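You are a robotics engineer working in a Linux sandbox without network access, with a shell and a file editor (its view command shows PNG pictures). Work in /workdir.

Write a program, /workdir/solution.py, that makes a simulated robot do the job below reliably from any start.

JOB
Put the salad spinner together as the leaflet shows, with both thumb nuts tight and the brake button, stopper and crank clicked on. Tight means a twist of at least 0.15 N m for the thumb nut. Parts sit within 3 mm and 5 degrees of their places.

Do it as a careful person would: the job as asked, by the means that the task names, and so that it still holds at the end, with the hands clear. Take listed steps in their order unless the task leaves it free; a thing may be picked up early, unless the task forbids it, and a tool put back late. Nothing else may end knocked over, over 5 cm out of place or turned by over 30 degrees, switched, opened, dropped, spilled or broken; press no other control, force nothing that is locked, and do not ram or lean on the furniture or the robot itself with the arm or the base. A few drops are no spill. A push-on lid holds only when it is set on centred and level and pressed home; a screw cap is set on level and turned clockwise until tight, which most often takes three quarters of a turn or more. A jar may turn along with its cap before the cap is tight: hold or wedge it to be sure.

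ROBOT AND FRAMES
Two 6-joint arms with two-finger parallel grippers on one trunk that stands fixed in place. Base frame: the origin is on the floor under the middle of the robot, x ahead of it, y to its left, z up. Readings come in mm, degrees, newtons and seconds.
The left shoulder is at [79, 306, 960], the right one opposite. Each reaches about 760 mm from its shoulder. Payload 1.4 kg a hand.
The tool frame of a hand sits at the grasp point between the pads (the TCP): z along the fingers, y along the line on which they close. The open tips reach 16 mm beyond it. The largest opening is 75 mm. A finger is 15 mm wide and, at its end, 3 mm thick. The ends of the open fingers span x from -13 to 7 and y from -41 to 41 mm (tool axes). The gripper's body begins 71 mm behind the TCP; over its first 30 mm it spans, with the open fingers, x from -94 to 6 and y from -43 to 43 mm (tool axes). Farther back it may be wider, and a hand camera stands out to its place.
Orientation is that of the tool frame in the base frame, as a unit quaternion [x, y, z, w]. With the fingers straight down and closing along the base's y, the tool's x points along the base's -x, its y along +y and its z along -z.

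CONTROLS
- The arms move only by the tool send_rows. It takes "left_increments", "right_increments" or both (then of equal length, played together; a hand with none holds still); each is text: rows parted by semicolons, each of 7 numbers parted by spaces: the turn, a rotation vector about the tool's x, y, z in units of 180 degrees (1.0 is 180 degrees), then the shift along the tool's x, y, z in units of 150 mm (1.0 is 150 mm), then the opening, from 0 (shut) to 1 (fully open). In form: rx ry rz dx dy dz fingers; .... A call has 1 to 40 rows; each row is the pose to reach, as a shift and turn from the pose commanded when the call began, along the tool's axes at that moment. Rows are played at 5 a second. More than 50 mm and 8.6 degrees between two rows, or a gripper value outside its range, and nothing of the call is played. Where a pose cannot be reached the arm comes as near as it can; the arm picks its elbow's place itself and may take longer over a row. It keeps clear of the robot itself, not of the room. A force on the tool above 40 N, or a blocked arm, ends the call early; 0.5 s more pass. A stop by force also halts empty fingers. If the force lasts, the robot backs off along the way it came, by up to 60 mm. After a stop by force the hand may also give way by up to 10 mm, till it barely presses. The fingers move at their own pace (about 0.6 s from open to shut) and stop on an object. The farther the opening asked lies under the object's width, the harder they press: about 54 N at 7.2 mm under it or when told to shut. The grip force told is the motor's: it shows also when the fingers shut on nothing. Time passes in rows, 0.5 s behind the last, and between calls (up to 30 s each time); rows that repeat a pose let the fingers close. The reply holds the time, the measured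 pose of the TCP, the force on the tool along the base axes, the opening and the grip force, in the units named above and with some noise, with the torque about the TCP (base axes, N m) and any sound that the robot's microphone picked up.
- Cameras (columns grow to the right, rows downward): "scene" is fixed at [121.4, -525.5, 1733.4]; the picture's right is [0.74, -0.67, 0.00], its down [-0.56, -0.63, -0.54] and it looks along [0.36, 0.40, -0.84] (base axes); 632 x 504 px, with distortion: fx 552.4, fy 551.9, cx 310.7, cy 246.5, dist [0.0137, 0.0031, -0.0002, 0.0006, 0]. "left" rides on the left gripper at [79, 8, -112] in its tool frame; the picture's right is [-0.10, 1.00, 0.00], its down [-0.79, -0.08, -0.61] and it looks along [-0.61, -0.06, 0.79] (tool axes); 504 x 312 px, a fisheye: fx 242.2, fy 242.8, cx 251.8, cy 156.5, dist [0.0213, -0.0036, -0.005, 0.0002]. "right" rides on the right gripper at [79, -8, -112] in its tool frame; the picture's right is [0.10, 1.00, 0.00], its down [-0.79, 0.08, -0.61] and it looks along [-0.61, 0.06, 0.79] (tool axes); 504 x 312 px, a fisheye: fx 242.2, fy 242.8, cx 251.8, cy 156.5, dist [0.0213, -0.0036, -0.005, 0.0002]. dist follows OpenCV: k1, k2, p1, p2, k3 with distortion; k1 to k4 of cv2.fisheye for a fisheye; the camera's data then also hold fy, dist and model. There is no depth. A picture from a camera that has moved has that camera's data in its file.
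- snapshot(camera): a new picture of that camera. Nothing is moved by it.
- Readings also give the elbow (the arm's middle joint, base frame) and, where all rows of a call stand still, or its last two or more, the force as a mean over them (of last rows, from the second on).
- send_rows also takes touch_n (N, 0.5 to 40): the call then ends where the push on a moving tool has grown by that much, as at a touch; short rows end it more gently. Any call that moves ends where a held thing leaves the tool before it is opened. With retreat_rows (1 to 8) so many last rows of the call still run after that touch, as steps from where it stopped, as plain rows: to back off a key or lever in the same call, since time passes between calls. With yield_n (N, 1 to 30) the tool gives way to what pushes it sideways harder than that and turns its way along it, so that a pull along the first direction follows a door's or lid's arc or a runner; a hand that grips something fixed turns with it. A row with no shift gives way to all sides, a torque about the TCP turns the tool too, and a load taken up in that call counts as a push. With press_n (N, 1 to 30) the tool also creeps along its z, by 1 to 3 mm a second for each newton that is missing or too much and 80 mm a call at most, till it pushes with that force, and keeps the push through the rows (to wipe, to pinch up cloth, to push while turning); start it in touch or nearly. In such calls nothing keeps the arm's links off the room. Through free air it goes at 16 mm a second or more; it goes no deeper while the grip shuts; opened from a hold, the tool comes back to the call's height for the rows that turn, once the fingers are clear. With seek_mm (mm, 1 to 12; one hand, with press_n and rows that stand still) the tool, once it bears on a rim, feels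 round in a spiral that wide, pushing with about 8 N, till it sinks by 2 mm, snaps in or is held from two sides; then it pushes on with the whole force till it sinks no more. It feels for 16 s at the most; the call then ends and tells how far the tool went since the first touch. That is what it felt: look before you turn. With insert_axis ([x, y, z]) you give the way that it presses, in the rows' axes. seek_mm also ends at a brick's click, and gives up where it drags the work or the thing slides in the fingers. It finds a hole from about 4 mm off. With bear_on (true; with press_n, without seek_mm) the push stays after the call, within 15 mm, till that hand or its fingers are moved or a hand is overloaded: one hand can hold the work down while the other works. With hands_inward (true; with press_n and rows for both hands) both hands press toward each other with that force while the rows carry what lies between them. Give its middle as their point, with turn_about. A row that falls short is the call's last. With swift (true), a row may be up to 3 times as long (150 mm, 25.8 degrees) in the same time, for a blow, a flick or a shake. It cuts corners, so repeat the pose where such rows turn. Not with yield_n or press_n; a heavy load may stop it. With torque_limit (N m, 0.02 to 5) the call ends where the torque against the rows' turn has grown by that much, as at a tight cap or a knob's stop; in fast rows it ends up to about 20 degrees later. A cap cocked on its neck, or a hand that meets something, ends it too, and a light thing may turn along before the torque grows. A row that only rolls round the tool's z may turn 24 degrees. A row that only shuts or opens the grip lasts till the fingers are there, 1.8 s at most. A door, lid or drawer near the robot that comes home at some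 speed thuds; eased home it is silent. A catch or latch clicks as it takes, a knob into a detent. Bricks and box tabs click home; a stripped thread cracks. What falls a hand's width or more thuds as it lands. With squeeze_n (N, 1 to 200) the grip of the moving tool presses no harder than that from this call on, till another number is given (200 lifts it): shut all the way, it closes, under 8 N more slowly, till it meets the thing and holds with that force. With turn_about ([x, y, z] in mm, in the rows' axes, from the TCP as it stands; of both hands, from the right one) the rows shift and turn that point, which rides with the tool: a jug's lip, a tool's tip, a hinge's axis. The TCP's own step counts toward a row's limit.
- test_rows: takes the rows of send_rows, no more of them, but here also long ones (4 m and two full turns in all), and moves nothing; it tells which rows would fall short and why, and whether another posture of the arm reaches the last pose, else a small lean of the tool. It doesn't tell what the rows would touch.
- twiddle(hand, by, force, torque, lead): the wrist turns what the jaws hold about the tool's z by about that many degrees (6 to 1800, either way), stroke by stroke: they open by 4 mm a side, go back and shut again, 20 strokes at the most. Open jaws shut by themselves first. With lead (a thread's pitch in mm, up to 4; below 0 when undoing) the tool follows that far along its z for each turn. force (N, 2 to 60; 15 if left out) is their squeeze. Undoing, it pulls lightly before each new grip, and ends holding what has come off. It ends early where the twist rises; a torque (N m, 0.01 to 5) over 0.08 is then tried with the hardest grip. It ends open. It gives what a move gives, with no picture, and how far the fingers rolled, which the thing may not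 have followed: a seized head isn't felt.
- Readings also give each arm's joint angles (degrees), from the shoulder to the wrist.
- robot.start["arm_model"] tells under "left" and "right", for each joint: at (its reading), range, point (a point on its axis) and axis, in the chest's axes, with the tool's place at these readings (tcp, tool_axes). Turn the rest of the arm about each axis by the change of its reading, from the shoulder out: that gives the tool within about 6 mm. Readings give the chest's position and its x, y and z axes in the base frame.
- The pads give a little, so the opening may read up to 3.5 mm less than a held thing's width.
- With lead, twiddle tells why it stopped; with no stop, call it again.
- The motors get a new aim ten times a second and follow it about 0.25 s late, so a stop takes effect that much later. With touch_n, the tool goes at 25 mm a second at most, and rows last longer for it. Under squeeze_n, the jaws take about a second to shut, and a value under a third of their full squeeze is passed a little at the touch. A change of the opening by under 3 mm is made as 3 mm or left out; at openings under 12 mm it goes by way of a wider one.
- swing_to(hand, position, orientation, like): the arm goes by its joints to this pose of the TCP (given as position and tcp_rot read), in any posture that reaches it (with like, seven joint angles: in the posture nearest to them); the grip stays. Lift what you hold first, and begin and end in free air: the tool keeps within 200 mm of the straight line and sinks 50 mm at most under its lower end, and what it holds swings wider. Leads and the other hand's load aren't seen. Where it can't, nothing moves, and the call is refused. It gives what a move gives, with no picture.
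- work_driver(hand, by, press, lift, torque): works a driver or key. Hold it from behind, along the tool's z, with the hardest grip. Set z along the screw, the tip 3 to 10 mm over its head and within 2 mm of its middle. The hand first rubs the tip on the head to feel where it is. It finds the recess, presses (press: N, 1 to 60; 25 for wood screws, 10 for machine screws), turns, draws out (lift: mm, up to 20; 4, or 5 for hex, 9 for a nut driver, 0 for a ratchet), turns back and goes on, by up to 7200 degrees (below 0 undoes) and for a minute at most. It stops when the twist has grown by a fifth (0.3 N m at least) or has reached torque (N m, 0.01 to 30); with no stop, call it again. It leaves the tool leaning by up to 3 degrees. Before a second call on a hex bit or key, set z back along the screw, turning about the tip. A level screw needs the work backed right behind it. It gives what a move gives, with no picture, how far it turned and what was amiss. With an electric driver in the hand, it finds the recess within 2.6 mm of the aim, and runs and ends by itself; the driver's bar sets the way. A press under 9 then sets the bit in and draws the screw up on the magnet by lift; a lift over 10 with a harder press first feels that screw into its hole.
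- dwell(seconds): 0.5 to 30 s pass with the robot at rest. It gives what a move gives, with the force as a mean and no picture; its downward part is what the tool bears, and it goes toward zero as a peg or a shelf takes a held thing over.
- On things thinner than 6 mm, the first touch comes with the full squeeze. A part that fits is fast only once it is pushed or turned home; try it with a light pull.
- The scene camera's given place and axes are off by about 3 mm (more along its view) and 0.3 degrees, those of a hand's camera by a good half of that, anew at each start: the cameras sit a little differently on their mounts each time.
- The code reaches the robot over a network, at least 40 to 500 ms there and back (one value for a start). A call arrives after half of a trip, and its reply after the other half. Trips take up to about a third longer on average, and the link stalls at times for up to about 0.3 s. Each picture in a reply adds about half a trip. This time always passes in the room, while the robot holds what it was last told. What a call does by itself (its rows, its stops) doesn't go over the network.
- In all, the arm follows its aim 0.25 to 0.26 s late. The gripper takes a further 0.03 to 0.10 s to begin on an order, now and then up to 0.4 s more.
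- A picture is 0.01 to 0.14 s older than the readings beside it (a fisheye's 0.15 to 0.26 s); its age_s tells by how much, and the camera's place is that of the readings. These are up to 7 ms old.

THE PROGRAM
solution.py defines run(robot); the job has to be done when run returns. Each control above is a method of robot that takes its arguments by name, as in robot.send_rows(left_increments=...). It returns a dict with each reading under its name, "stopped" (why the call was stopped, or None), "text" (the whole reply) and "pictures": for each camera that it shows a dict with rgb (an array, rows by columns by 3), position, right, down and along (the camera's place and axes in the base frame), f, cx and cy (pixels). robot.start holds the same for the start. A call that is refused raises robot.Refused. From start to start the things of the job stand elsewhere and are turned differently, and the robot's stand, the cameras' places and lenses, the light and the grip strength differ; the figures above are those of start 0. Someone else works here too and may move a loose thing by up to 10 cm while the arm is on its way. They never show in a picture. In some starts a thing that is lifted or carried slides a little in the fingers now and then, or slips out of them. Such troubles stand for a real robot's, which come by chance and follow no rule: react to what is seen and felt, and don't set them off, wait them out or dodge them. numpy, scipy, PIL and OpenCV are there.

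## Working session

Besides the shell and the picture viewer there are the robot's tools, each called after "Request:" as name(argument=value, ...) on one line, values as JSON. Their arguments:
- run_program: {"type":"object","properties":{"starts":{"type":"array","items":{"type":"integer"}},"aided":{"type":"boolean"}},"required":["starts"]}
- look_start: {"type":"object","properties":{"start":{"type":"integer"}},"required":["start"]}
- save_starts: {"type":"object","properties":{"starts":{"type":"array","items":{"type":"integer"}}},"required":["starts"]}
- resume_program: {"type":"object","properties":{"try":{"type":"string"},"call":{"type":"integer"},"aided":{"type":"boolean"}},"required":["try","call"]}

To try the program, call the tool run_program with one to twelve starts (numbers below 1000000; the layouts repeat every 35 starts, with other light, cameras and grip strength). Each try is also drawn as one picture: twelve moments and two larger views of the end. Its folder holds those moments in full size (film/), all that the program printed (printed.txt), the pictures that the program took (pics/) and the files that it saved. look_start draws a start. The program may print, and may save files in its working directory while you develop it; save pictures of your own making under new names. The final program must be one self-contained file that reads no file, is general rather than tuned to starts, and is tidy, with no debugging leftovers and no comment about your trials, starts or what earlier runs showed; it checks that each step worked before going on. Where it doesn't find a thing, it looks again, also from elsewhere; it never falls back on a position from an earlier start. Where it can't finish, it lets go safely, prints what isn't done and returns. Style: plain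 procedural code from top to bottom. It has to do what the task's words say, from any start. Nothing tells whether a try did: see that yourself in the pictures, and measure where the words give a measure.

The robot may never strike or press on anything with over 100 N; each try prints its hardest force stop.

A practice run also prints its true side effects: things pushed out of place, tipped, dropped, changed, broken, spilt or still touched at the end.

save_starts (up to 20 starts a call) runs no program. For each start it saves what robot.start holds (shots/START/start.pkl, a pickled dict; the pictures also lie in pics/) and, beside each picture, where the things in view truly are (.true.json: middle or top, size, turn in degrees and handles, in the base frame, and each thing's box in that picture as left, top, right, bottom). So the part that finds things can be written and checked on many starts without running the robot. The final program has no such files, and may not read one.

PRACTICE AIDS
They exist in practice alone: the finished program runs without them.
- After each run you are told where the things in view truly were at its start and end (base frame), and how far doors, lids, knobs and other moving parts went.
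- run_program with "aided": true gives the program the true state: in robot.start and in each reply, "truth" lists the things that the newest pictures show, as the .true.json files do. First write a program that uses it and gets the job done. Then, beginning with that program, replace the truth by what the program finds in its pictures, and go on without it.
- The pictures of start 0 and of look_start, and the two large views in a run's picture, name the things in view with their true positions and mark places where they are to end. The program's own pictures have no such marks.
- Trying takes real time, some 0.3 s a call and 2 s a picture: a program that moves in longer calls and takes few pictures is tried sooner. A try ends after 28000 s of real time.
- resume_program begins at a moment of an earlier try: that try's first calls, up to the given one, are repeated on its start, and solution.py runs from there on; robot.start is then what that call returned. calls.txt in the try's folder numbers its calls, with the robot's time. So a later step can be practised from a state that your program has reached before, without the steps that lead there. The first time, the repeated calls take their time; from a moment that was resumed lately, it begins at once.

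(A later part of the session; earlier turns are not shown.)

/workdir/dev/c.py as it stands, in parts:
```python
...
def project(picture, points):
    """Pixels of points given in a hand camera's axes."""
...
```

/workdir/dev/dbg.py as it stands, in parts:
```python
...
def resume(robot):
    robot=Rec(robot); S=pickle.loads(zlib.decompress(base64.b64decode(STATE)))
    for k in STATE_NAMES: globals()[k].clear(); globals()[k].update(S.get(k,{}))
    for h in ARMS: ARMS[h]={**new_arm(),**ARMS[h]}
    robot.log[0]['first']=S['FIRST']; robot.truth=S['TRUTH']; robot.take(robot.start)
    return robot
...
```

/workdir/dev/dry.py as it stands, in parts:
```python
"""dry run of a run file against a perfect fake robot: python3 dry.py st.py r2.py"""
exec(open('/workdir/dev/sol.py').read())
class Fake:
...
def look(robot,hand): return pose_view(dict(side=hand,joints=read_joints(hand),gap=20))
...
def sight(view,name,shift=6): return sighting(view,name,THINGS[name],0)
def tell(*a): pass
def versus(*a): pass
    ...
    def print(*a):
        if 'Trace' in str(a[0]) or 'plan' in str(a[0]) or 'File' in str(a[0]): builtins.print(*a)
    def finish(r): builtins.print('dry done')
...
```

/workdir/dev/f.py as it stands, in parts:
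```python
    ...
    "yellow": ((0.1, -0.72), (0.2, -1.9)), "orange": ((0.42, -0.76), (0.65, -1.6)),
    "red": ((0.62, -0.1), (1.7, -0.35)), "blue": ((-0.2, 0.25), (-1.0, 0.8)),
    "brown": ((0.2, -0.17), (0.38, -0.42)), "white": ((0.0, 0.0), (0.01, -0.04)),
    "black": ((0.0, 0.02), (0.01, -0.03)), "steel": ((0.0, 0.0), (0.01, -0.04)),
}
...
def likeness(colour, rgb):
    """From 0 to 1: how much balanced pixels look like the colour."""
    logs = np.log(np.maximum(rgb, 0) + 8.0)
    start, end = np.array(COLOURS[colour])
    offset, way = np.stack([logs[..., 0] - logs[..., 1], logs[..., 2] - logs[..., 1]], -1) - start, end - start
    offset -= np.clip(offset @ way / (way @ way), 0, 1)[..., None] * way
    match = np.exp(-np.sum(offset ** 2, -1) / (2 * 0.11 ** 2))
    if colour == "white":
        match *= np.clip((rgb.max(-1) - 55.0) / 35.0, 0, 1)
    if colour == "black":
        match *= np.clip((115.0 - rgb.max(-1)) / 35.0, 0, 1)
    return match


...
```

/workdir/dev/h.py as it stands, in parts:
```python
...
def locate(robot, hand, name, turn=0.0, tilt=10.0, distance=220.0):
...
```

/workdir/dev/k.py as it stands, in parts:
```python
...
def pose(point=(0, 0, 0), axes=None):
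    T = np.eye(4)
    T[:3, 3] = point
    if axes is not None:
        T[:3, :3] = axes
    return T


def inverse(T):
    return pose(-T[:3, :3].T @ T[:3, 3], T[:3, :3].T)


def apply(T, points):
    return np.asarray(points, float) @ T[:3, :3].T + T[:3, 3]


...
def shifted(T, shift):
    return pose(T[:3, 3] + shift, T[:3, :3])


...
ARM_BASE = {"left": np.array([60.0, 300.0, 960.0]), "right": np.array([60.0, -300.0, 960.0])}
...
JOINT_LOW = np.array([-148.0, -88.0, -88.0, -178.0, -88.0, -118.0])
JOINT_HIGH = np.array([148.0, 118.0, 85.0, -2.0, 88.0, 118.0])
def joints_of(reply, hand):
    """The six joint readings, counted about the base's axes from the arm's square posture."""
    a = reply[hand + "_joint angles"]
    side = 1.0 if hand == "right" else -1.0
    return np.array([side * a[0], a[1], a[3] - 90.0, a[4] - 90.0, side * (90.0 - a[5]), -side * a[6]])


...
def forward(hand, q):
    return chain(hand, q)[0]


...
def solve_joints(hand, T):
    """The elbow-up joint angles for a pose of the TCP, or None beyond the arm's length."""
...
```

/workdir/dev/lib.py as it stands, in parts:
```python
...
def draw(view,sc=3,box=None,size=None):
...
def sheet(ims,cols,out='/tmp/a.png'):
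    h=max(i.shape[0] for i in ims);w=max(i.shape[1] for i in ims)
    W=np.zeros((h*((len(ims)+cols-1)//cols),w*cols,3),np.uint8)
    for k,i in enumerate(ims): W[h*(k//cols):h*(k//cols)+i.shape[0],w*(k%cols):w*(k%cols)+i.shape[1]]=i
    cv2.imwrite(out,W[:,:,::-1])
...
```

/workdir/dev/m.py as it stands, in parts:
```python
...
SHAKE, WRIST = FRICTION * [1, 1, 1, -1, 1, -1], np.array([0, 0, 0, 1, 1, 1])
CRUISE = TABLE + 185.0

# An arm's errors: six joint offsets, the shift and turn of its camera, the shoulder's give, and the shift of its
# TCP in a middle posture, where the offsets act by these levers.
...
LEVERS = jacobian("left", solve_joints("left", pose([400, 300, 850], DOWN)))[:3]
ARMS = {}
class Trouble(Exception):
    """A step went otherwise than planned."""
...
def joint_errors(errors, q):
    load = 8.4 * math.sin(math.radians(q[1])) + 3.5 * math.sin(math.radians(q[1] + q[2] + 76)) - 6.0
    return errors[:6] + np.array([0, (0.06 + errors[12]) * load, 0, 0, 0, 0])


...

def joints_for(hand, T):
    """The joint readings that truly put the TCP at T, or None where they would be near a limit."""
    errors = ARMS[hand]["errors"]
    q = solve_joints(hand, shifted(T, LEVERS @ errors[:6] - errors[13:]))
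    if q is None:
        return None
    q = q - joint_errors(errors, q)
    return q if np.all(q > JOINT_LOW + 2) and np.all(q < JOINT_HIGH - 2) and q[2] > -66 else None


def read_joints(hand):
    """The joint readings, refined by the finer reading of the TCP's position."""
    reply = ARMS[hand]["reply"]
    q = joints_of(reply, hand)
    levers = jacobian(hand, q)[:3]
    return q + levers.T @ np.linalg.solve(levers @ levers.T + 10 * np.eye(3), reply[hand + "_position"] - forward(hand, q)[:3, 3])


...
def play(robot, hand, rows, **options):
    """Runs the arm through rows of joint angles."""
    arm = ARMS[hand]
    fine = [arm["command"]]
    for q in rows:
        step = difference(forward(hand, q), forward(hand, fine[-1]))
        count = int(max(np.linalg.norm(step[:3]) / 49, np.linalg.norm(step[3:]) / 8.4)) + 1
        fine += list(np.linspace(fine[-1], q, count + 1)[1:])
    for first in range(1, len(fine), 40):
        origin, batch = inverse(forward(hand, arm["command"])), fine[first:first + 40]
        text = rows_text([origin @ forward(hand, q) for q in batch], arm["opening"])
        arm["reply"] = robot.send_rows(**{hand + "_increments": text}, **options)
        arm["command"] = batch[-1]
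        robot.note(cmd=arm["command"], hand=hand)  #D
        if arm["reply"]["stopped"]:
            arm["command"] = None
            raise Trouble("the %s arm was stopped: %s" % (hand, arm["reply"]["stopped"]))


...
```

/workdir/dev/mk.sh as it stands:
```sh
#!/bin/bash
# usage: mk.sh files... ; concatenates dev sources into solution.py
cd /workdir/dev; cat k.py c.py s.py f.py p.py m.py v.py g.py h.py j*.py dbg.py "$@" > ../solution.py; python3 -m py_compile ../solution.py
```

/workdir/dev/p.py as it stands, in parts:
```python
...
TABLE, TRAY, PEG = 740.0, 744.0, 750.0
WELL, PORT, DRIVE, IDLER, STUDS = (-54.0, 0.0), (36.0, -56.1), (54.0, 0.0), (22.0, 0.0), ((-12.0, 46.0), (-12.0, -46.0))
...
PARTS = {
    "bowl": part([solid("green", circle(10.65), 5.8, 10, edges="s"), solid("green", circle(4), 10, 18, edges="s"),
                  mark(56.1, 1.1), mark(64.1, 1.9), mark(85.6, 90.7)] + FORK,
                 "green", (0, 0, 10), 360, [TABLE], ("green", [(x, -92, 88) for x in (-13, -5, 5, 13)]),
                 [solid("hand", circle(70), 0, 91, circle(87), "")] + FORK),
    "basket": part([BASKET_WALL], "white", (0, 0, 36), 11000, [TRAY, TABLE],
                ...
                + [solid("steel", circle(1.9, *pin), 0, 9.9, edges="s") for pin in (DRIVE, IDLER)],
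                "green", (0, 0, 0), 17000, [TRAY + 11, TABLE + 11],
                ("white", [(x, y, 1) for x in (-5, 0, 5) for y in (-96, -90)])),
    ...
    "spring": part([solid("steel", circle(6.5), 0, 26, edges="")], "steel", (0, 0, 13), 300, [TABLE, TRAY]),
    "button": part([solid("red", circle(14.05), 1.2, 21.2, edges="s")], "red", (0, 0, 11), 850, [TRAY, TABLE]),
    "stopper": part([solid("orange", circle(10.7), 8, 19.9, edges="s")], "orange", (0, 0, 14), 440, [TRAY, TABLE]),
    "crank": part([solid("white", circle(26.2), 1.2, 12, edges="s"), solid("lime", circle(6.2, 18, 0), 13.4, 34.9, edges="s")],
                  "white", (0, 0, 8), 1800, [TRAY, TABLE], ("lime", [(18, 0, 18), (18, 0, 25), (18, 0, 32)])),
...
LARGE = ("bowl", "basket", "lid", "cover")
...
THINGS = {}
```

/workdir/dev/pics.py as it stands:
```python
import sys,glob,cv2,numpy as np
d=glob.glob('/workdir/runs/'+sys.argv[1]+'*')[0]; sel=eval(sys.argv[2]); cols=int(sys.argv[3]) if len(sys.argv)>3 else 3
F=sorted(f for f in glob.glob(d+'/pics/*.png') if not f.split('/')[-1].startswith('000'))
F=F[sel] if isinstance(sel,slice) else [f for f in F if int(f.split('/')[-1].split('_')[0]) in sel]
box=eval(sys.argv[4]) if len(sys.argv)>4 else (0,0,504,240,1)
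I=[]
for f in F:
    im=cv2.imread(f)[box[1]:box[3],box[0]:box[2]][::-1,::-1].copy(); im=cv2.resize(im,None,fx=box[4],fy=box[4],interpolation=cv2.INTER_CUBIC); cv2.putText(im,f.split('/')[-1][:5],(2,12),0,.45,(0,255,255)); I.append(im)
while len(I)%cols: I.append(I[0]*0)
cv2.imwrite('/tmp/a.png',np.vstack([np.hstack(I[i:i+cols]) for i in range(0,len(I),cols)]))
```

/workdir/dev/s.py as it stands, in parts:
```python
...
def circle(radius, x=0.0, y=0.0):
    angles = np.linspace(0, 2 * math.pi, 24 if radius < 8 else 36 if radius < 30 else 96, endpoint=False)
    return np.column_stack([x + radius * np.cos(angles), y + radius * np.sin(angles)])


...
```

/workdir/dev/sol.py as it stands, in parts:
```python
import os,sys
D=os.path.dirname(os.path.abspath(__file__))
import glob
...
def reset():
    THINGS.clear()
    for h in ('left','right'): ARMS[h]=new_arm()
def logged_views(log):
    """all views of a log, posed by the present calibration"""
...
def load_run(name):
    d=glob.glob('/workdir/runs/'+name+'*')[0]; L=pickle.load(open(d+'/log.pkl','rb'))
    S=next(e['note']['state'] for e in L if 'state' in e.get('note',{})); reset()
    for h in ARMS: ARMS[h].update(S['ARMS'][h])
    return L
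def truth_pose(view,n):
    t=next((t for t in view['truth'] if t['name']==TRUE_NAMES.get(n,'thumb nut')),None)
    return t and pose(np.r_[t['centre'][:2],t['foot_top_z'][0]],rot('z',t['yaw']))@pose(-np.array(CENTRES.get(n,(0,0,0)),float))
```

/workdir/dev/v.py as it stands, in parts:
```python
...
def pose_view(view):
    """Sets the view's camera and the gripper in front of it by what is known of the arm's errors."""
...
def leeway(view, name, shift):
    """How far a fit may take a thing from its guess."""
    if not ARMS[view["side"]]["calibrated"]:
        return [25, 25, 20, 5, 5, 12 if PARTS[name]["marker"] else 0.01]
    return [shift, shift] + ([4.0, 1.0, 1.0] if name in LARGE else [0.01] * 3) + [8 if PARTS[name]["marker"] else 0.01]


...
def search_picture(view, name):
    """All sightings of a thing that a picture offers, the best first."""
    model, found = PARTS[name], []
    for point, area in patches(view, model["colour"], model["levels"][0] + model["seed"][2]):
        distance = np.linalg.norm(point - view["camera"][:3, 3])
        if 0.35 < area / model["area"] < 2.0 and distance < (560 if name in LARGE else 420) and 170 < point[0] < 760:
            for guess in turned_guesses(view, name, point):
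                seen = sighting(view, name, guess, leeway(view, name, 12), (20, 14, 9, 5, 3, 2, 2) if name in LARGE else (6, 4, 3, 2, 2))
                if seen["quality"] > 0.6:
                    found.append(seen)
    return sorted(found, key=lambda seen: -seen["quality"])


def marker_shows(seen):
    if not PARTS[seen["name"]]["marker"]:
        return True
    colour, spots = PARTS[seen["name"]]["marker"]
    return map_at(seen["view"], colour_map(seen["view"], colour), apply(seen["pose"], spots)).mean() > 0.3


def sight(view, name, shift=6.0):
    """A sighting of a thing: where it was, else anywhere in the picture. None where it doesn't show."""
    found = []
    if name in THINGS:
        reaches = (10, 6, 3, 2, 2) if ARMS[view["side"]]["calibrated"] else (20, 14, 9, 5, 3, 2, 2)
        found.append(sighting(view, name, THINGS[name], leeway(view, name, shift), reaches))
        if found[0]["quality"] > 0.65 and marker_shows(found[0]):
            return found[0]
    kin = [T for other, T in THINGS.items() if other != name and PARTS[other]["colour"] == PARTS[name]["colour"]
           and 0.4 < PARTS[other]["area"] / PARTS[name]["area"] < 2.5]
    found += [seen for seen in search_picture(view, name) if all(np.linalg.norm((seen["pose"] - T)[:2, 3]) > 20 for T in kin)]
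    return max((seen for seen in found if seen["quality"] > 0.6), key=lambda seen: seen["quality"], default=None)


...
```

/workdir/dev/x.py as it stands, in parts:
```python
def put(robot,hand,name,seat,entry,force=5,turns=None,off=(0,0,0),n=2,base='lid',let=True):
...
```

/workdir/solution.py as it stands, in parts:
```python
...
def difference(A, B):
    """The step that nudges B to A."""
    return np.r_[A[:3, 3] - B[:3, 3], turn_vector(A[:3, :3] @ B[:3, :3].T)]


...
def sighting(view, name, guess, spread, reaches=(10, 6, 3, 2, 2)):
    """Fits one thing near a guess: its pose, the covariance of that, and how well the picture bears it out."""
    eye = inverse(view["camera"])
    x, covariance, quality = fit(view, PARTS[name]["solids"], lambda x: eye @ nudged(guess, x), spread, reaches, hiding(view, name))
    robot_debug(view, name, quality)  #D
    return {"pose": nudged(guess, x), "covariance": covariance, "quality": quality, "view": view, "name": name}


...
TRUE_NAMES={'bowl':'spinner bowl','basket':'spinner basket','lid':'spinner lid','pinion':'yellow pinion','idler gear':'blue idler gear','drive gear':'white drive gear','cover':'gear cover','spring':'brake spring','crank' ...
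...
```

```bash
cd /workdir/dev; cat ../runs/020_start9/out.txt | cut -c1-400
```

```text
l -70 755 400* 400* 400* 400* 400* 400* 370* 400*
l -70 830 400* 400* 400* 400* 360* 400* 360* 400*
l -70 920 120 170 210 220 120 120 120 120
l -45 755 210 270 290* 300* 320* 250 210 290*
l -45 830 200 210 220 290* 180 220 200 240
l -45 920 120 170 210 220 120 120 120 120
l -20 755 140 240 250 260 220 170 170 200
l -20 830 160 180 190 260 150 160 160 170
l -20 920 130 170 210 220 120 120 120 120
l 0 755 140 230 250 250 180 160 160 160
l 0 830 160 180 190 250 150 150 150 150
l 0 920 130 170 210 220 120 120 120 120
l 25 755 150 250 270 270 180 180 210 170
l 25 830 160 180 200 260 170 150 180 160
l 25 920 130 170 210 220 120 120 120 120
l 50 755 170 290* 310* 310* 230 210 220 220
l 50 830 160 180 220 310* 210 190 210 210
l 50 920 130 170 210 220 120 120 120 120
r -45 755 210 270 290* 300* 320* 250 210 290*
r -45 830 200 210 220 290* 180 220 200 240
r -45 920 130 170 210 220 120 120 120 120
r 0 755 140 230 250 250 180 160 160 160
r 0 830 160 180 190 250 150 150 150 150
r 0 920 130 170 210 220 120 120 120 120
r 25 755 150 250 270 270 180 180 210 170
r 25 830 160 180 200 260 170 150 180 160
r 25 920 130 170 210 220 120 120 120 120
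left hand would fall short: row 1, 2, 3, 4, 5, 6, 7, 8, 9, 10, 11, 12, 13, 14, 15, 16, 17, 18, 19, 20, 21, 22, 23, 24, 25, 26, 27, 28, 29, 30, 31 (row 1: the arm would meet the robot's body; short by 124.0 mm and 17.0 degrees; no clear posture reaches the last pose from here)
left hand would fall short: row 1, 2, 3, 4, 5, 6, 7, 8, 9, 10, 11, 12, 13, 14, 15, 16, 17, 18, 19, 20, 21, 22, 23, 24, 25, 26, 27, 28, 29, 30, 31 (row 1: the arm would meet the robot's body; short by 146.0 mm and 22.0 degrees; no clear posture reaches the last pose from here)
```

```bash
cd /workdir/dev; python3 - <<'E'
s=open('m.py').read()
s=s.replace('''def joints_for(hand, T):
    """The joint readings that truly put the TCP at T, or None where they would be near a limit."""
    errors = ARMS[hand]["errors"]
    q = solve_joints(hand, shifted(T, LEVERS @ errors[:6] - errors[13:]))
    if q is None:
        return None
    q = q - joint_errors(errors, q)
    return q if np.all(q > JOINT_LOW + 2) and np.all(q < JOINT_HIGH - 2) and q[2] > -66 else None
''','''def joints_for(hand, T):
    """The joint readings that truly put the TCP at T, or None near a joint's limit or the robot's own body."""
    errors = ARMS[hand]["errors"]
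    q = solve_joints(hand, shifted(T, LEVERS @ errors[:6] - errors[13:]))
    if q is None:
        return None
    q = q - joint_errors(errors, q)
    corners = apply(forward(hand, q), HAND_CORNERS)
    if np.any((corners[:, 0] < 172) & (corners[:, 2] < 860)) or np.hypot(*(corners - ARM_BASE[hand])[:, :2].T).min() < 85:
        return None
    return q if np.all(q > JOINT_LOW + 2) and np.all(q < JOINT_HIGH - 2) and -66 < q[2] else None
''')
s=s.replace("CRUISE = TABLE + 185.0\n","CRUISE = TABLE + 185.0\nHAND_CORNERS = [(x, side * y, z) for side in (-1, 1) for x, y, z in ((0, 40, 16), (10, 46, -71), (105, 25, -92), (105, 25, -130))]\n")
s=s.replace('''        if arm["reply"]["stopped"]:
            arm["command"] = None
            raise Trouble("the %s arm was stopped: %s" % (hand, arm["reply"]["stopped"]))
''','''        if arm["reply"]["stopped"] or "out of reach" in arm["reply"]["text"]:
            arm["command"] = read_joints(hand)
            raise Trouble("the %s arm was stopped: %s" % (hand, arm["reply"]["stopped"] or "out of reach"))
''')
open('m.py','w').write(s)
s=open('p.py').read()
s=s.replace("[TRAY + 11, TABLE + 11]","[TRAY + 10.4, TABLE + 10.4]")
open('p.py','w').write(s)
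E
python3 - <<'E'
exec(open('/workdir/dev/sol.py').read().replace('__file__','"/workdir/dev/sol.py"'))
R=pickle.load(open('/workdir/runs/020_start9/limits.pkl','rb'))
print('failing poses that my model allows:',[(T[:3,3].round(),round(np.degrees(np.arccos(-T[2,2])))) for h,T,t in R if joints_for(h,T) is not None])
E
cat > r2.py <<'E'
def say(hand):
    r=ARMS[hand]['reply']; print('   ',[l for l in r['text'].split('\n') if not l.startswith(('left_','right_','time','chest')) and 'allow' not in l],'F',r[hand+'_force'],'M',r[hand+'_ft_torque'],'gap',r[hand+'_finger_gap'],'z',r[hand+'_position'][2],'q6',joints_of(r,hand)[5])
def run(robot):
    robot = resume(robot)
    try:
        hand='right'; locate(robot,hand,'lid',0,10,220); tell(robot,'lid','cover','drive gear')
        goal=put(robot,hand,'first nut',pose(STUDS[1]+(4.5,)),12,let=False,n=2)
        tell(robot,'nutA','nutB','lid')
        play(robot, hand, [read_joints(hand) - ARMS[hand]["sag"]] * 3)
        for k in range(3):
            ARMS[hand]['reply']=robot.twiddle(hand=hand,by=720,force=15,torque=0.2,lead=1.0); say(hand)
            look(robot,hand); tell(robot,'nutA','nutB','lid')
    except Exception:
        print(traceback.format_exc()[-700:])
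    finish(robot)
E
python3 res.py 019_start33 "left done";  ./mk.sh st.py x.py r2.py; sed -i 's/^def tell(\*a): pass/def tell(*a): pass\nFake.twiddle=lambda s,**k: s.reply()/' dry.py; python3 dry.py st.py x.py r2.py
```

```text
failing poses that my model allows: [(array([197., -76., 755.]), 0), (array([183., -38., 830.]), 16), (array([197., -76., 830.]), 0), (array([237., 123., 755.]), 16), (array([265.,  95., 755.]), 0), (array([201., 159., 830.]), 0), (array([187., 173., 830.]), 16), (array([216., 144., 830.]), 16), (array([201., 159., 830.]), 0), (array([230., 130., 830.]), 0), (array([248., 232., 755.]), 0), (array([201., 249., 830.]), 16), (array([220., 242., 830.]), 0), (array([220., 300., 755.]), 0), (array([220., 300., 755.]), 0), (array([210., 300., 830.]), 16), (array([210., 300., 830.]), 16), (array([223., 376., 755.]), 16), (array([250., 389., 755.]), 0), (array([214., 372., 830.]), 16), (array([196., 363., 830.]), 16), (array([223., 376., 830.]), 0), (array([201., 469., 755.]), 0), (array([182., 446., 830.]), 16), (array([ 237., -123.,  755.]), 16), (array([265., -95., 755.]), 0), (array([ 201., -159.,  830.]), 0), (array([ 187., -173.,  830.]), 16), (array([ 216., -144.,  830.]), 16), (array([ 201., -159.,  830.]), 0), (array([ 230., -130.,  830.]), 0), (array([ 220., -300.,  755.]), 0), (array([ 220., -300.,  755.]), 0), (array([ 210., -300.,  830.]), 16), (array([ 210., -300.,  830.]), 16), (array([ 223., -376.,  755.]), 16), (array([ 250., -389.,  755.]), 0), (array([ 214., -372.,  830.]), 16), (array([ 196., -363.,  830.]), 16), (array([ 223., -376.,  830.]), 0)]
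019_start33 call 225
plan first nut cost 0.5 q [-24.  33.  21. -63.   0.  -1.] [ 34.  39. -15. -33.  -4. -33.] tilt 8
choice,hold); tell(robot,name); robot.mark(name+' held')
    ~~~~^^^^^^^^^^^^^^^^^^^^^^^^^^^^^
  File "h.py", line 94, in pick
    see_held(look(robot, hand))
    ~~~~~~~~^^^^^^^^^^^^^^^^^^^
  File "h.py", line 106, in see_held
    x, covariance, quality = fit(view, PARTS[name]["solids"], lambda x: inverse(eye) @ nudged(guess, np.r_[ways @ x[:3], x[3:]]), spread, (6, 4, 3, 2, 2), [])
                             ~~~^^^^^^^^^^^^^^^^^^^^^^^^^^^^^^^^^^^^^^^^^^^^^^^^^^^^^^^^^^^^^^^^^^^^^^^^^^^^^^^^^^^^^^^^^^^^^^^^^^^^^^^^^^^^^^^^^^^^^^^^^^^^^^
  File "f.py", line 72, in fit
    picture, spread = view["picture"], np.asarray(spread, float)
                      ~~~~^^^^^^^^^^^
KeyError: 'picture'

dry done
```

```bash
cd /workdir/dev; sed -i 's/((0, 40, 16), (10, 46, -71), (105, 25, -92), (105, 25, -130))/((10, 62, -71), (-94, 62, -71), (110, 35, -88), (110, 35, -130))/' m.py; python3 - <<'E'
exec(open('/workdir/dev/sol.py').read().replace('__file__','"/workdir/dev/sol.py"'))
R=pickle.load(open('/workdir/runs/020_start9/limits.pkl','rb'))
print('failing poses that my model allows:',[(T[:3,3].round().tolist(),round(np.degrees(np.arccos(-T[2,2])))) for h,T,t in R if joints_for(h,T) is not None and h=='left'])
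E
echo 'def see_held(view): pass' > /tmp/s; sed -i 's/^def tell(\*a): pass/def tell(*a): pass\ndef see_held(view): pass/' dry.py; python3 dry.py st.py x.py r2.py; ./mk.sh st.py x.py r2.py
```

```text
failing poses that my model allows: [([197.0, -76.0, 830.0], 0), ([197.0, -76.0, 830.0], 16), ([183.0, -38.0, 830.0], 16), ([197.0, -76.0, 830.0], 16), ([183.0, -38.0, 830.0], 0), ([197.0, -76.0, 830.0], 0), ([201.0, 159.0, 830.0], 0), ([187.0, 173.0, 830.0], 16), ([216.0, 144.0, 830.0], 16), ([201.0, 159.0, 830.0], 0), ([230.0, 130.0, 830.0], 0), ([210.0, 245.0, 830.0], 16), ([210.0, 245.0, 830.0], 0), ([220.0, 242.0, 830.0], 0), ([210.0, 300.0, 830.0], 0), ([210.0, 300.0, 830.0], 0), ([214.0, 372.0, 830.0], 16), ([223.0, 376.0, 830.0], 0), ([205.0, 368.0, 830.0], 0), ([195.0, 461.0, 830.0], 16), ([182.0, 446.0, 830.0], 16), ([195.0, 461.0, 830.0], 0), ([195.0, 461.0, 830.0], 0)]
plan first nut cost 0.5 q [-24.  33.  21. -63.   0.  -1.] [ 34.  39. -15. -33.  -4. -33.] tilt 8
dry done
```

Request:
resume_program(try="019_start33", call=225, aided=true)

```text
start 33: the program ran to its end; ended at 532 s after 4 calls; force stops 0; side effects: none; picture: runs/021_start33/film.png
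truly, at the start (base frame, mm): spinner bowl middle [386.0, -59.0, 790.0], turned -95.0 degrees; spinner basket middle [460.0, 267.0, 792.0], turned -91.0 degrees; spinner lid middle [449.0, -284.0, 758.0], turned -85.0 degrees; yellow pinion middle [335.0, 304.0, 755.0], turned -91.0 degrees; blue idler gear middle [334.0, 234.0, 755.0], turned -91.0 degrees; white drive gear middle [332.0, 149.0, 766.0], turned -91.0 degrees; gear cover middle [458.0, 125.0, 753.0], turned -91.0 degrees; brake spring middle [257.0, -209.0, 753.0], turned -109.0 degrees; thumb nut middle [445.0, -431.0, 758.0], turned -85.0 degrees; thumb nut middle [387.0, -435.0, 758.0], turned -85.0 degrees; crank wheel middle [518.0, -424.0, 761.0], turned -85.0 degrees; brake button middle [325.0, -345.0, 754.0], turned -85.0 degrees; rinse stopper middle [330.0, -402.0, 754.0], turned -85.0 degrees; second spinner tray middle [425.0, -332.0, 747.0], turned -85.0 degrees; first spinner tray middle [413.0, 208.0, 748.0], turned -91.0 degrees
truly, at the end (base frame, mm): spinner bowl middle [453.0, -68.0, 790.0], turned -95.0 degrees; spinner basket middle [459.0, -68.0, 798.0], turned -122.0 degrees; spinner lid middle [452.0, -67.0, 838.0], turned -95.0 degrees; yellow pinion middle [459.0, -68.0, 839.0], turned 179.0 degrees; blue idler gear middle [457.0, -89.0, 839.0], turned -174.0 degrees; white drive gear middle [453.0, -121.0, 850.0], turned -114.0 degrees; gear cover middle [456.0, -94.0, 843.0], turned -95.0 degrees; brake spring middle [257.0, -209.0, 753.0], turned -109.0 degrees; thumb nut middle [445.0, -431.0, 758.0], turned -85.0 degrees; thumb nut middle [387.0, -435.0, 758.0], turned -85.0 degrees; crank wheel middle [518.0, -424.0, 761.0], turned -85.0 degrees; brake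 button middle [325.0, -345.0, 754.0], turned -85.0 degrees; rinse stopper middle [330.0, -402.0, 754.0], turned -85.0 degrees; second spinner tray middle [425.0, -332.0, 747.0], turned -85.0 degrees; first spinner tray middle [414.0, 208.0, 748.0], turned -91.0 degrees; green napkin middle [571.0, 508.0, 757.0], its own corners [[652.0, 569.0, 741.0], [596.0, 468.0, 741.0], [578.0, 362.0, 741.0], [459.0, 589.0, 741.0]], 40% lying open
(name+' held')
    ~~~~^^^^^^^^^^^^^^^^^^^^^^^^^^^^^
  File "solution.py", line 966, in pick
    raise Trouble("the %s isn't where it was" % name)
<run_path>.Trouble: the first nut isn't where it was
```

```bash
cd /workdir/dev; cat ../runs/021_start33/out.txt | cut -c1-400;  python3 pics.py 021 "slice(0,10)" 5 "(152,30,352,190,1.5)"
```

```text
locate lid q0.89 [-0.6  0.4  2.3  1.  -0.2 -0.9]
  true lid [452.0, -67.0, 838.0] yaw -95.0 tilt 0 [824.0, 852.0]
  true cover [456.0, -94.0, 843.0] yaw -95.0 tilt 0 [834.0, 852.0]
  true drive gear [453.0, -121.0, 850.0] yaw -114.0 tilt 0 [834.0, 866.0]
plan first nut cost 0.5 q [-24.  33.  21. -63.   0.  -1.] [ 34.  39. -15. -33.  -4. -34.] tilt 8
Traceback (most recent call last):
  File "solution.py", line 1217, in run
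    goal=put(robot,hand,'first nut',pose(STUDS[1]+(4.5,)),12,let=False,n=2)
  File "solution.py", line 1178, in put
    pick(robot,hand,name,choice,hold); tell(robot,name); robot.mark(name+' held')
    ~~~~^^^^^^^^^^^^^^^^^^^^^^^^^^^^^
  File "solution.py", line 966, in pick
    raise Trouble("the %s isn't where it was" % name)
<run_path>.Trouble: the first nut isn't where it was
```

View /tmp/a.png

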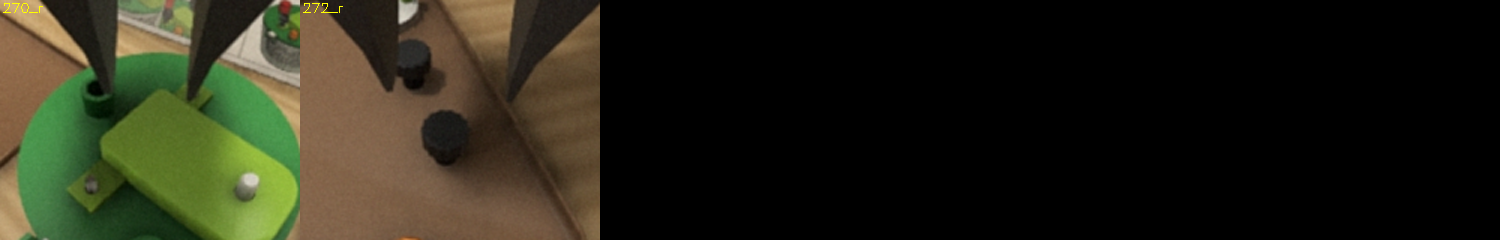

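```bash
cd /workdir/dev; python3 - <<'E'
s=open('m.py').read()
s=s.replace("if np.any((corners[:, 0] < 172) & (corners[:, 2] < 860)) or np.hypot(*(corners - ARM_BASE[hand])[:, :2].T).min() < 85:","""if np.any((corners[:, 0] < 172) & (corners[:, 2] < 860)) or (T[0, 3] < 240 and T[2, 3] < 880):
        return None
    if np.hypot(*(corners - ARM_BASE[hand])[:, :2].T).min() < 85:""")
open('m.py','w').write(s)
s=open('sol.py').read()
s=s.replace("""    S=next(e['note']['state'] for e in L if 'state' in e.get('note',{})); reset()""","""    S=next((e['note']['state'] for e in L if 'state' in e.get('note',{})),None); reset()
    if S is None: S=pickle.loads(zlib.decompress(base64.b64decode(eval(next(l for l in open(d+'/solution.py') if l.startswith('STATE='))[6:]))))""")
s=s.replace("""    t=next((t for t in view['truth'] if t['name']==TRUE_NAMES.get(n,'thumb nut')),None)
""","""    t=min((t for t in view['truth'] if t['name']==TRUE_NAMES.get(n,'thumb nut')),key=lambda t:np.linalg.norm(t['centre']-view['tool'][:3,3]),default=None)
""")
open('sol.py','w').write(s)
E
cat > t18.py <<'E'
from sol import *
L=load_run('021'); V=logged_views(L); I=[]
for k,n in ((1,'first nut'),(1,'stopper'),(1,'button'),(0,'cover')):
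    v=V[k]; T=truth_pose(v,n); s=sighting(v,n,T,[5,5,.01,.01,.01,.01],(6,4,3,2,2)); print(k,n,round(s['quality'],2),difference(s['pose'],T).round(1)); I.append(draw(v,size=330))
sheet(I,4); v=V[1]; print(v['image'][94:100,250:254].mean((0,1)),v['image'][82,254],v['image'][76,254],v['image'][100,225])
E
python3 t18.py
```

```text
1 first nut 0.43 [ 0.3 -0.7  0.   0.  -0.   0. ]
1 stopper 0.68 [ 0.1 -0.2 -0.   0.  -0.   0. ]
1 button 0.78 [ 0.8 -1.3  0.   0.   0.  -0. ]
0 cover 0.68 [ 2.3  1.8  0.  -0.  -0.  -0. ]
[32.69 31.67 30.56] [24.08 18.35 17.79] [96.34 77.33 64.31] [60.85 44.56 28.73]
```

View /tmp/a.png

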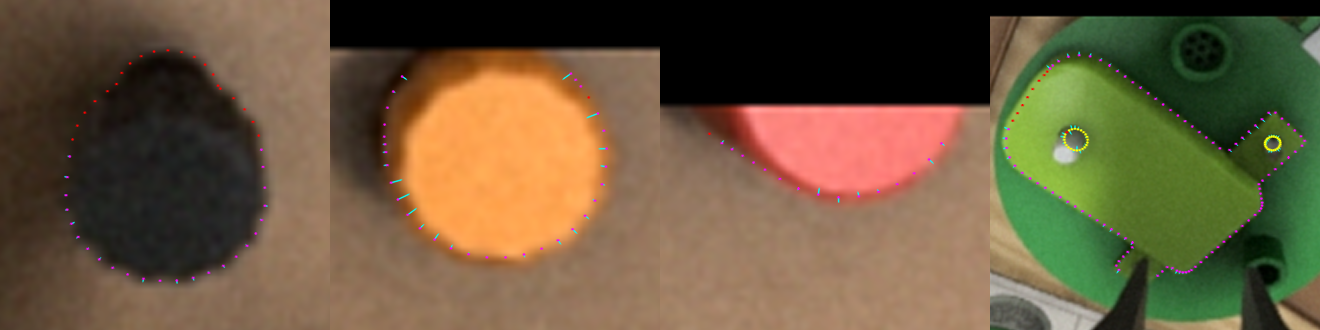

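```bash
cd /workdir/dev; python3 - <<'E'
s=open('f.py').read()
s=s.replace('"black": ((0.0, 0.02), (0.01, -0.03))','"black": ((0.0, 0.02), (0.18, -0.05))')
s=s.replace("match *= np.clip((115.0 - rgb.max(-1)) / 35.0, 0, 1)","match *= np.clip((115.0 - rgb.max(-1) - 350 * np.maximum(logs[..., 0] - logs[..., 1], 0) ** 1.5 * 1.2) / 35.0, 0, 1)")
open('f.py','w').write(s)
E
python3 t18.py | head -1; ./mk.sh st.py x.py r2.py
```

```text
1 first nut 0.56 [ 0.4 -0.7  0.  -0.  -0.   0. ]
```

Request:
resume_program(try="019_start33", call=225, aided=true)

```text
start 33: the program ran to its end; ended at 533 s after 4 calls; force stops 0; side effects: none; picture: runs/022_start33/film.png
truly, at the start (base frame, mm): spinner bowl middle [386.0, -59.0, 790.0], turned -95.0 degrees; spinner basket middle [460.0, 267.0, 792.0], turned -91.0 degrees; spinner lid middle [449.0, -284.0, 758.0], turned -85.0 degrees; yellow pinion middle [335.0, 304.0, 755.0], turned -91.0 degrees; blue idler gear middle [334.0, 234.0, 755.0], turned -91.0 degrees; white drive gear middle [332.0, 149.0, 766.0], turned -91.0 degrees; gear cover middle [458.0, 125.0, 753.0], turned -91.0 degrees; brake spring middle [257.0, -209.0, 753.0], turned -109.0 degrees; thumb nut middle [445.0, -431.0, 758.0], turned -85.0 degrees; thumb nut middle [387.0, -435.0, 758.0], turned -85.0 degrees; crank wheel middle [518.0, -424.0, 761.0], turned -85.0 degrees; brake button middle [325.0, -345.0, 754.0], turned -85.0 degrees; rinse stopper middle [330.0, -402.0, 754.0], turned -85.0 degrees; second spinner tray middle [425.0, -332.0, 747.0], turned -85.0 degrees; first spinner tray middle [413.0, 208.0, 748.0], turned -91.0 degrees
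truly, at the end (base frame, mm): spinner bowl middle [453.0, -68.0, 790.0], turned -95.0 degrees; spinner basket middle [459.0, -68.0, 798.0], turned -122.0 degrees; spinner lid middle [452.0, -67.0, 838.0], turned -95.0 degrees; white drive gear middle [453.0, -121.0, 850.0], turned -114.0 degrees; gear cover middle [456.0, -94.0, 843.0], turned -95.0 degrees; brake spring middle [257.0, -209.0, 753.0], turned -109.0 degrees; thumb nut middle [445.0, -431.0, 758.0], turned -85.0 degrees; thumb nut middle [387.0, -435.0, 758.0], turned -85.0 degrees; crank wheel middle [518.0, -424.0, 761.0], turned -85.0 degrees; brake button middle [325.0, -345.0, 754.0], turned -85.0 degrees; rinse stopper middle [330.0, -402.0, 754.0], turned -85.0 degrees; second spinner tray middle [425.0, -332.0, 747.0], turned -85.0 degrees; first spinner tray middle [414.0, 208.0, 748.0], turned -91.0 degrees; green napkin middle [571.0, 508.0, 757.0], its own corners [[652.0, 569.0, 741.0], [596.0, 468.0, 741.0], [578.0, 362.0, 741.0], [459.0, 589.0, 741.0]], 40% lying open
(name+' held')
    ~~~~^^^^^^^^^^^^^^^^^^^^^^^^^^^^^
  File "solution.py", line 968, in pick
    raise Trouble("the %s isn't where it was" % name)
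<run_path>.Trouble: the first nut isn't where it was
```

```bash
cd /workdir/dev; cat ../runs/022_start33/out.txt | cut -c1-400;  python3 pics.py 022 "slice(0,10)" 5 "(152,30,352,190,1.5)"
```

```text
locate lid q0.91 [-0.6  0.6  2.2  1.  -0.3 -0.9]
  true lid [452.0, -67.0, 838.0] yaw -95.0 tilt 0 [824.0, 852.0]
  true cover [456.0, -94.0, 843.0] yaw -95.0 tilt 0 [834.0, 852.0]
  true drive gear [453.0, -121.0, 850.0] yaw -114.0 tilt 0 [834.0, 866.0]
plan first nut cost 0.5 q [-24.  33.  21. -63.   0.  -1.] [ 34.  39. -15. -33.  -4. -34.] tilt 8
Traceback (most recent call last):
  File "solution.py", line 1219, in run
    goal=put(robot,hand,'first nut',pose(STUDS[1]+(4.5,)),12,let=False,n=2)
  File "solution.py", line 1180, in put
    pick(robot,hand,name,choice,hold); tell(robot,name); robot.mark(name+' held')
    ~~~~^^^^^^^^^^^^^^^^^^^^^^^^^^^^^
  File "solution.py", line 968, in pick
    raise Trouble("the %s isn't where it was" % name)
<run_path>.Trouble: the first nut isn't where it was
```

View /tmp/a.png

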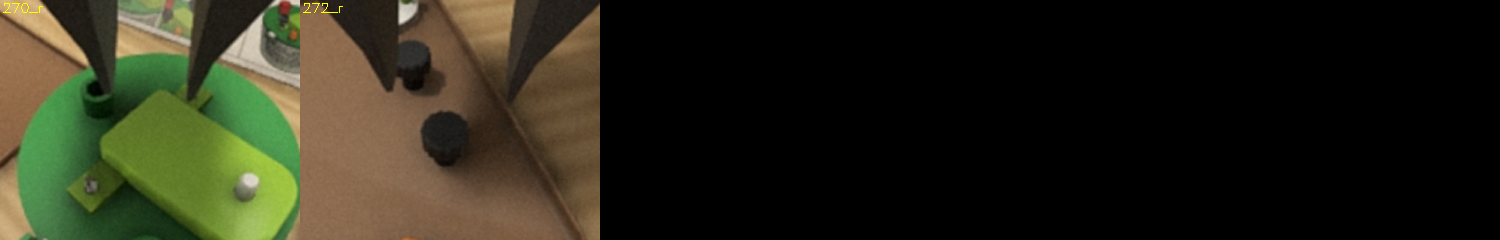

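```bash
cd /workdir/dev; cat > ev.py <<'E'
"""quality and error of fits started near the truth, over logged views"""
from sol import *
names=sys.argv[1].split(','); far=float(sys.argv[2]); runs=sys.argv[3:]
SURV=pickle.load(open('survey.pkl','rb')); R={n:[] for n in names}; rng=np.random.default_rng(0)
def cases():
    for r in runs:
        if r=='S':
            for st,(A,T,V,tr) in SURV.items():
                reset(); [ARMS[h].update(A[h]) for h in A]
                for v in V: v=pose_view(dict(v)); v['truth']=list(tr.values()); yield st,v
        else:
            for d in sorted(glob.glob('/workdir/runs/'+r+'*')):
                for v in logged_views(load_run(d.split('/')[-1])): yield d[-11:],v
for tag,v in cases():
    for n in names:
        T=truth_pose(v,n)
        if T is None: continue
        c=apply(inverse(v['camera']),apply(T,PARTS[n]['seed'])); px=project(v['picture'],c)
        if np.linalg.norm(c)>far or not(60<px[0]<444 and 20<px[1]<200) or (T[2,3]>756 and n not in LARGE): continue
        THINGS.clear()
        for o in TRUE_NAMES:
            if o in PARTS and 'tray' not in o and truth_pose(v,o) is not None and o!=n: THINGS[o]=truth_pose(v,o)
        s=sighting(v,n,shifted(T,np.r_[rng.normal(0,1.5,2),0]),leeway(v,n,6))
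        if 'matches' in v and len(v['matches'][0][0]['pixel'])>25: R[n].append((s['quality'],difference(s['pose'],T),draw(v,size=200),tag)); del v['matches']
I=[]
for n,r in R.items():
    r.sort(key=lambda x:x[0]); q=np.array([x[0] for x in r]); e=np.array([x[1] for x in r])
    print(n,len(r),'q',np.percentile(q,[0,10,25,50,90]).round(2),'err',np.percentile(np.linalg.norm(e[:,:2],axis=1),[50,90,100]).round(1)); I+=[r[int(k*len(r)/20)][2] for k in (0,1,2,3,5,7,10)]
sheet(I,7)
E
python3 ev.py "first nut,button,stopper,crank,idler gear,pinion,drive gear" 380 S 019
```

```text
first nut 21 q [0.52 0.7  0.77 0.85 0.93] err [2.4 4.4 5.3]
button 6 q [0.45 0.55 0.66 0.73 0.81] err [2.2 6.  9.5]
stopper 7 q [0.78 0.81 0.83 0.87 0.91] err [2.3 2.9 2.9]
crank 29 q [0.73 0.74 0.79 0.82 0.92] err [2.6 4.7 6.8]
idler gear 10 q [0.84 0.87 0.89 0.89 0.92] err [1.8 2.4 4. ]
pinion 17 q [0.68 0.72 0.76 0.82 0.91] err [1.5 2.5 2.8]
drive gear 28 q [0.59 0.65 0.69 0.76 0.85] err [ 2.3  4.7 12.4]
```

View /tmp/a.png

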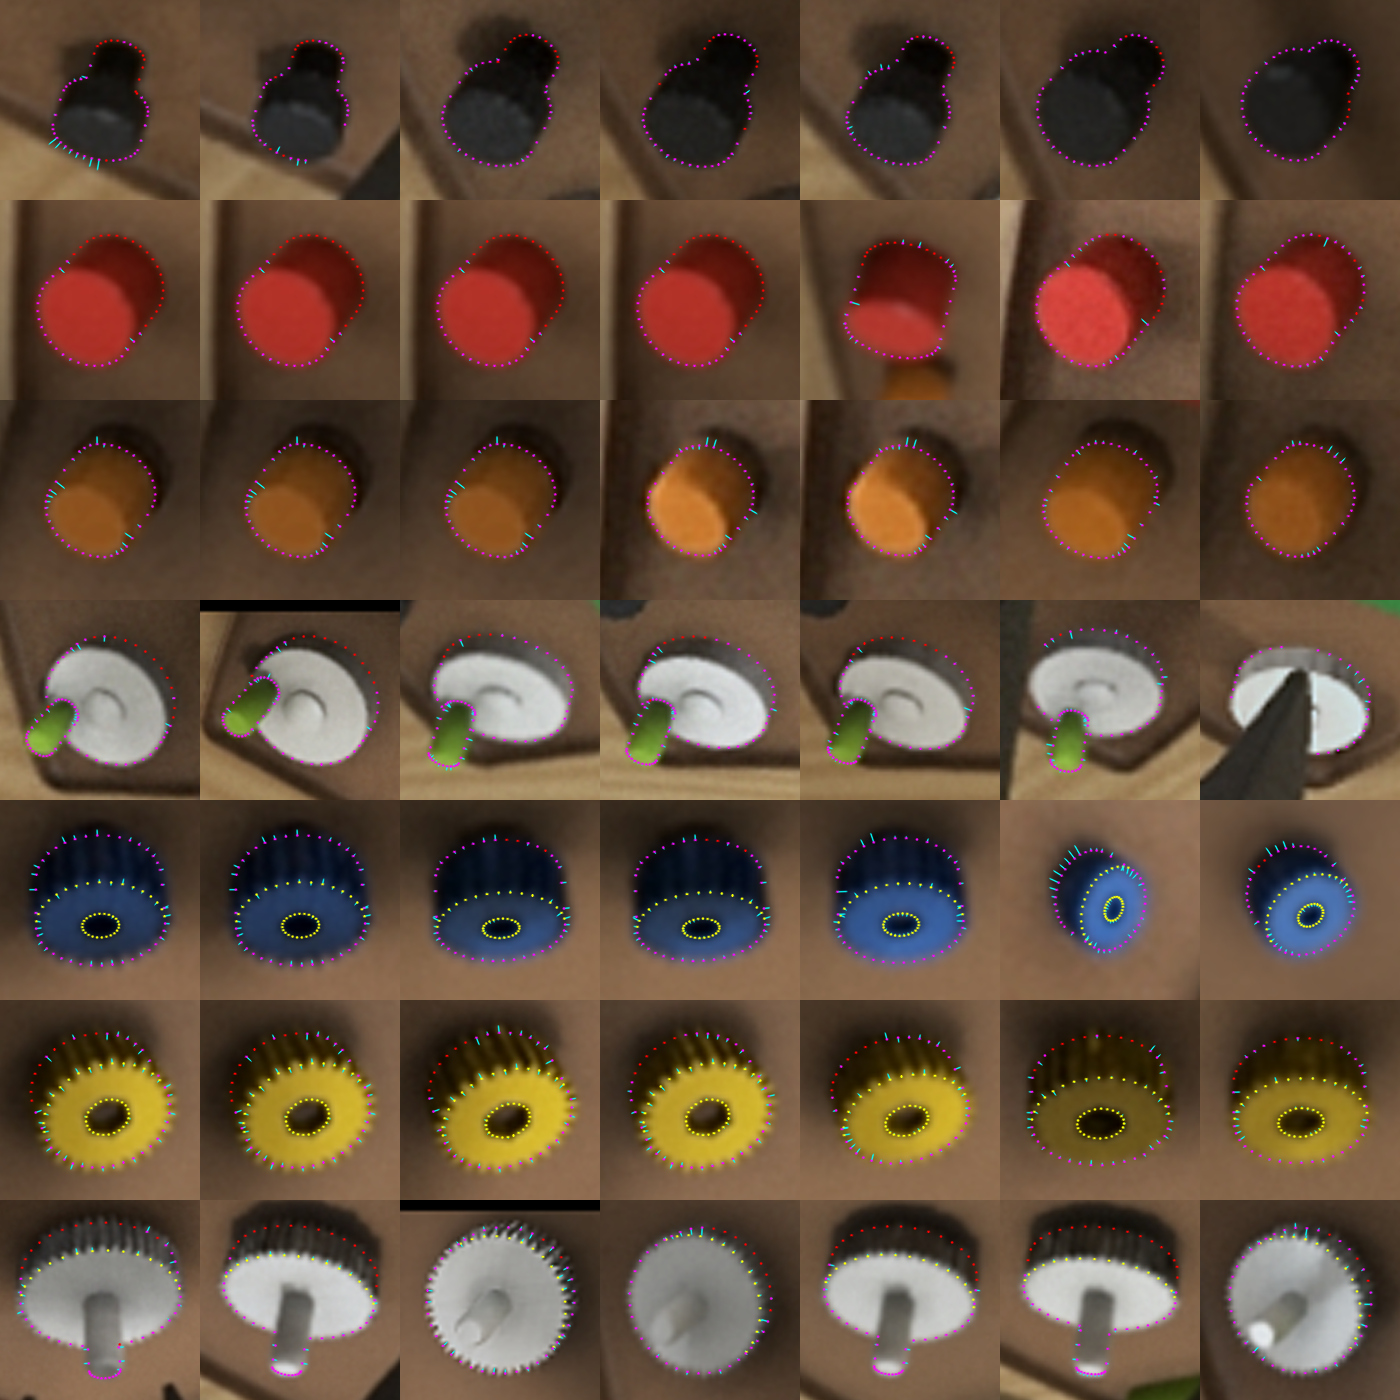

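```bash
cd /workdir/dev; python3 - <<'E'
s=open('f.py').read()
s=s.replace('"red": ((0.62, -0.1), (1.7, -0.35))','"red": ((0.62, -0.1), (1.7, -0.5))')
s=s.replace("match = np.exp(-np.sum(offset ** 2, -1) / (2 * 0.11 ** 2))","match = np.exp(-np.sum(offset ** 2, -1) / (2 * (0.2 if colour == \"red\" else 0.11) ** 2))")
s=s.replace("match *= np.clip((115.0 - rgb.max(-1) - 350 * np.maximum(logs[..., 0] - logs[..., 1], 0) ** 1.5 * 1.2) / 35.0, 0, 1)","match = np.maximum(match * np.clip((115.0 - rgb.max(-1)) / 35.0, 0, 1), np.clip((38.0 - rgb.max(-1)) / 12.0, 0, 1))")
s=s.replace('"black": ((0.0, 0.02), (0.18, -0.05))','"black": ((0.0, 0.02), (0.05, -0.03))')
s=s.replace('"red": ((0.62, -0.1)','"red": ((0.75, -0.12)')
open('f.py','w').write(s)
s=open('p.py').read()
s=s.replace('circle(14.05), 1.2, 21.2, edges="s")','circle(14.05), 0.8, 21.2)').replace('circle(10.7), 8, 19.9, edges="s")','circle(10.7), 8, 19.9)').replace('circle(26.2), 1.2, 12, edges="s")','circle(26.2), 1.2, 12)')
open('p.py','w').write(s)
s=open('v.py').read()
s=s.replace('''if seen["quality"] > 0.6:
''','''if seen["quality"] > 0.6:
''')
s=s.replace('''if found[0]["quality"] > 0.65 and marker_shows(found[0]):''','''if found[0]["quality"] > (0.65 if name in LARGE else 0.5) and marker_shows(found[0]):''')
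open('v.py','w').write(s)
E
python3 ev.py "first nut,button,stopper,crank" 380 S 019 021; python3 t18.py | head -1;  ./mk.sh st.py x.py r2.py
```

```text
first nut 22 q [0.8  0.87 0.92 0.94 0.95] err [2.3 4.3 5.4]
button 6 q [0.85 0.86 0.87 0.89 0.9 ] err [2.  5.1 7.6]
stopper 7 q [0.55 0.59 0.66 0.7  0.81] err [2.6 3.  3. ]
crank 30 q [0.74 0.76 0.79 0.83 0.91] err [2.4 4.5 6.7]
1 first nut 0.81 [ 0.4 -0.7 -0.  -0.  -0.   0. ]
```

```bash
cd /workdir/dev; sed -i 's/circle(10.7), 8, 19.9)/circle(10.7), 8, 19.9, edges="s")/' p.py;  ./mk.sh st.py x.py r2.py
```

```text
(no output)
```

Request:
resume_program(try="019_start33", call=225, aided=true)

```text
start 33: the program ran to its end; ended at 823 s after 33 calls; force stops 0; side effects: none; picture: runs/023_start33/film.png
truly, at the start (base frame, mm): spinner bowl middle [386.0, -59.0, 790.0], turned -95.0 degrees; spinner basket middle [460.0, 267.0, 792.0], turned -91.0 degrees; spinner lid middle [449.0, -284.0, 758.0], turned -85.0 degrees; yellow pinion middle [335.0, 304.0, 755.0], turned -91.0 degrees; blue idler gear middle [334.0, 234.0, 755.0], turned -91.0 degrees; white drive gear middle [332.0, 149.0, 766.0], turned -91.0 degrees; gear cover middle [458.0, 125.0, 753.0], turned -91.0 degrees; brake spring middle [257.0, -209.0, 753.0], turned -109.0 degrees; thumb nut middle [445.0, -431.0, 758.0], turned -85.0 degrees; thumb nut middle [387.0, -435.0, 758.0], turned -85.0 degrees; crank wheel middle [518.0, -424.0, 761.0], turned -85.0 degrees; brake button middle [325.0, -345.0, 754.0], turned -85.0 degrees; rinse stopper middle [330.0, -402.0, 754.0], turned -85.0 degrees; second spinner tray middle [425.0, -332.0, 747.0], turned -85.0 degrees; first spinner tray middle [413.0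, 208.0, 748.0], turned -91.0 degrees
truly, at the end (base frame, mm): spinner bowl middle [430.0, -92.0, 790.0], turned -79.0 degrees; spinner basket middle [438.0, -88.0, 798.0], turned -115.0 degrees; spinner lid middle [437.0, -80.0, 843.0], turned -167.0 degrees; white drive gear middle [386.0, -99.0, 852.0], turned 175.0 degrees; gear cover middle [412.0, -93.0, 846.0], turned -167.0 degrees; brake spring middle [257.0, -209.0, 753.0], turned -109.0 degrees; thumb nut middle [445.0, -431.0, 758.0], turned -85.0 degrees; thumb nut middle [439.0, -39.0, 863.0], turned 9.0 degrees; crank wheel middle [518.0, -424.0, 761.0], turned -85.0 degrees; brake button middle [325.0, -345.0, 754.0], turned -85.0 degrees; rinse stopper middle [330.0, -402.0, 754.0], turned -85.0 degrees; first spinner tray middle [414.0, 208.0, 748.0], turned -91.0 degrees; salad spinner leaflet middle [742.0, -30.0, 873.0], turned -83.0 degrees; second spinner tray middle [425.0, -332.0, 747.0], turned -85.0 degrees; green napkin middle [571.0, 508.0, 757.0], its own corners [[652.0, 569.0, 741.0], [596.0, 468.0, 741.0], [578.0, 362.0, 741.0], [459.0, 589.0, 741.0]], 40% lying open
  true lid [437.0, -80.0, 843.0] yaw -167.0 tilt 4 [819.0, 866.0]
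```

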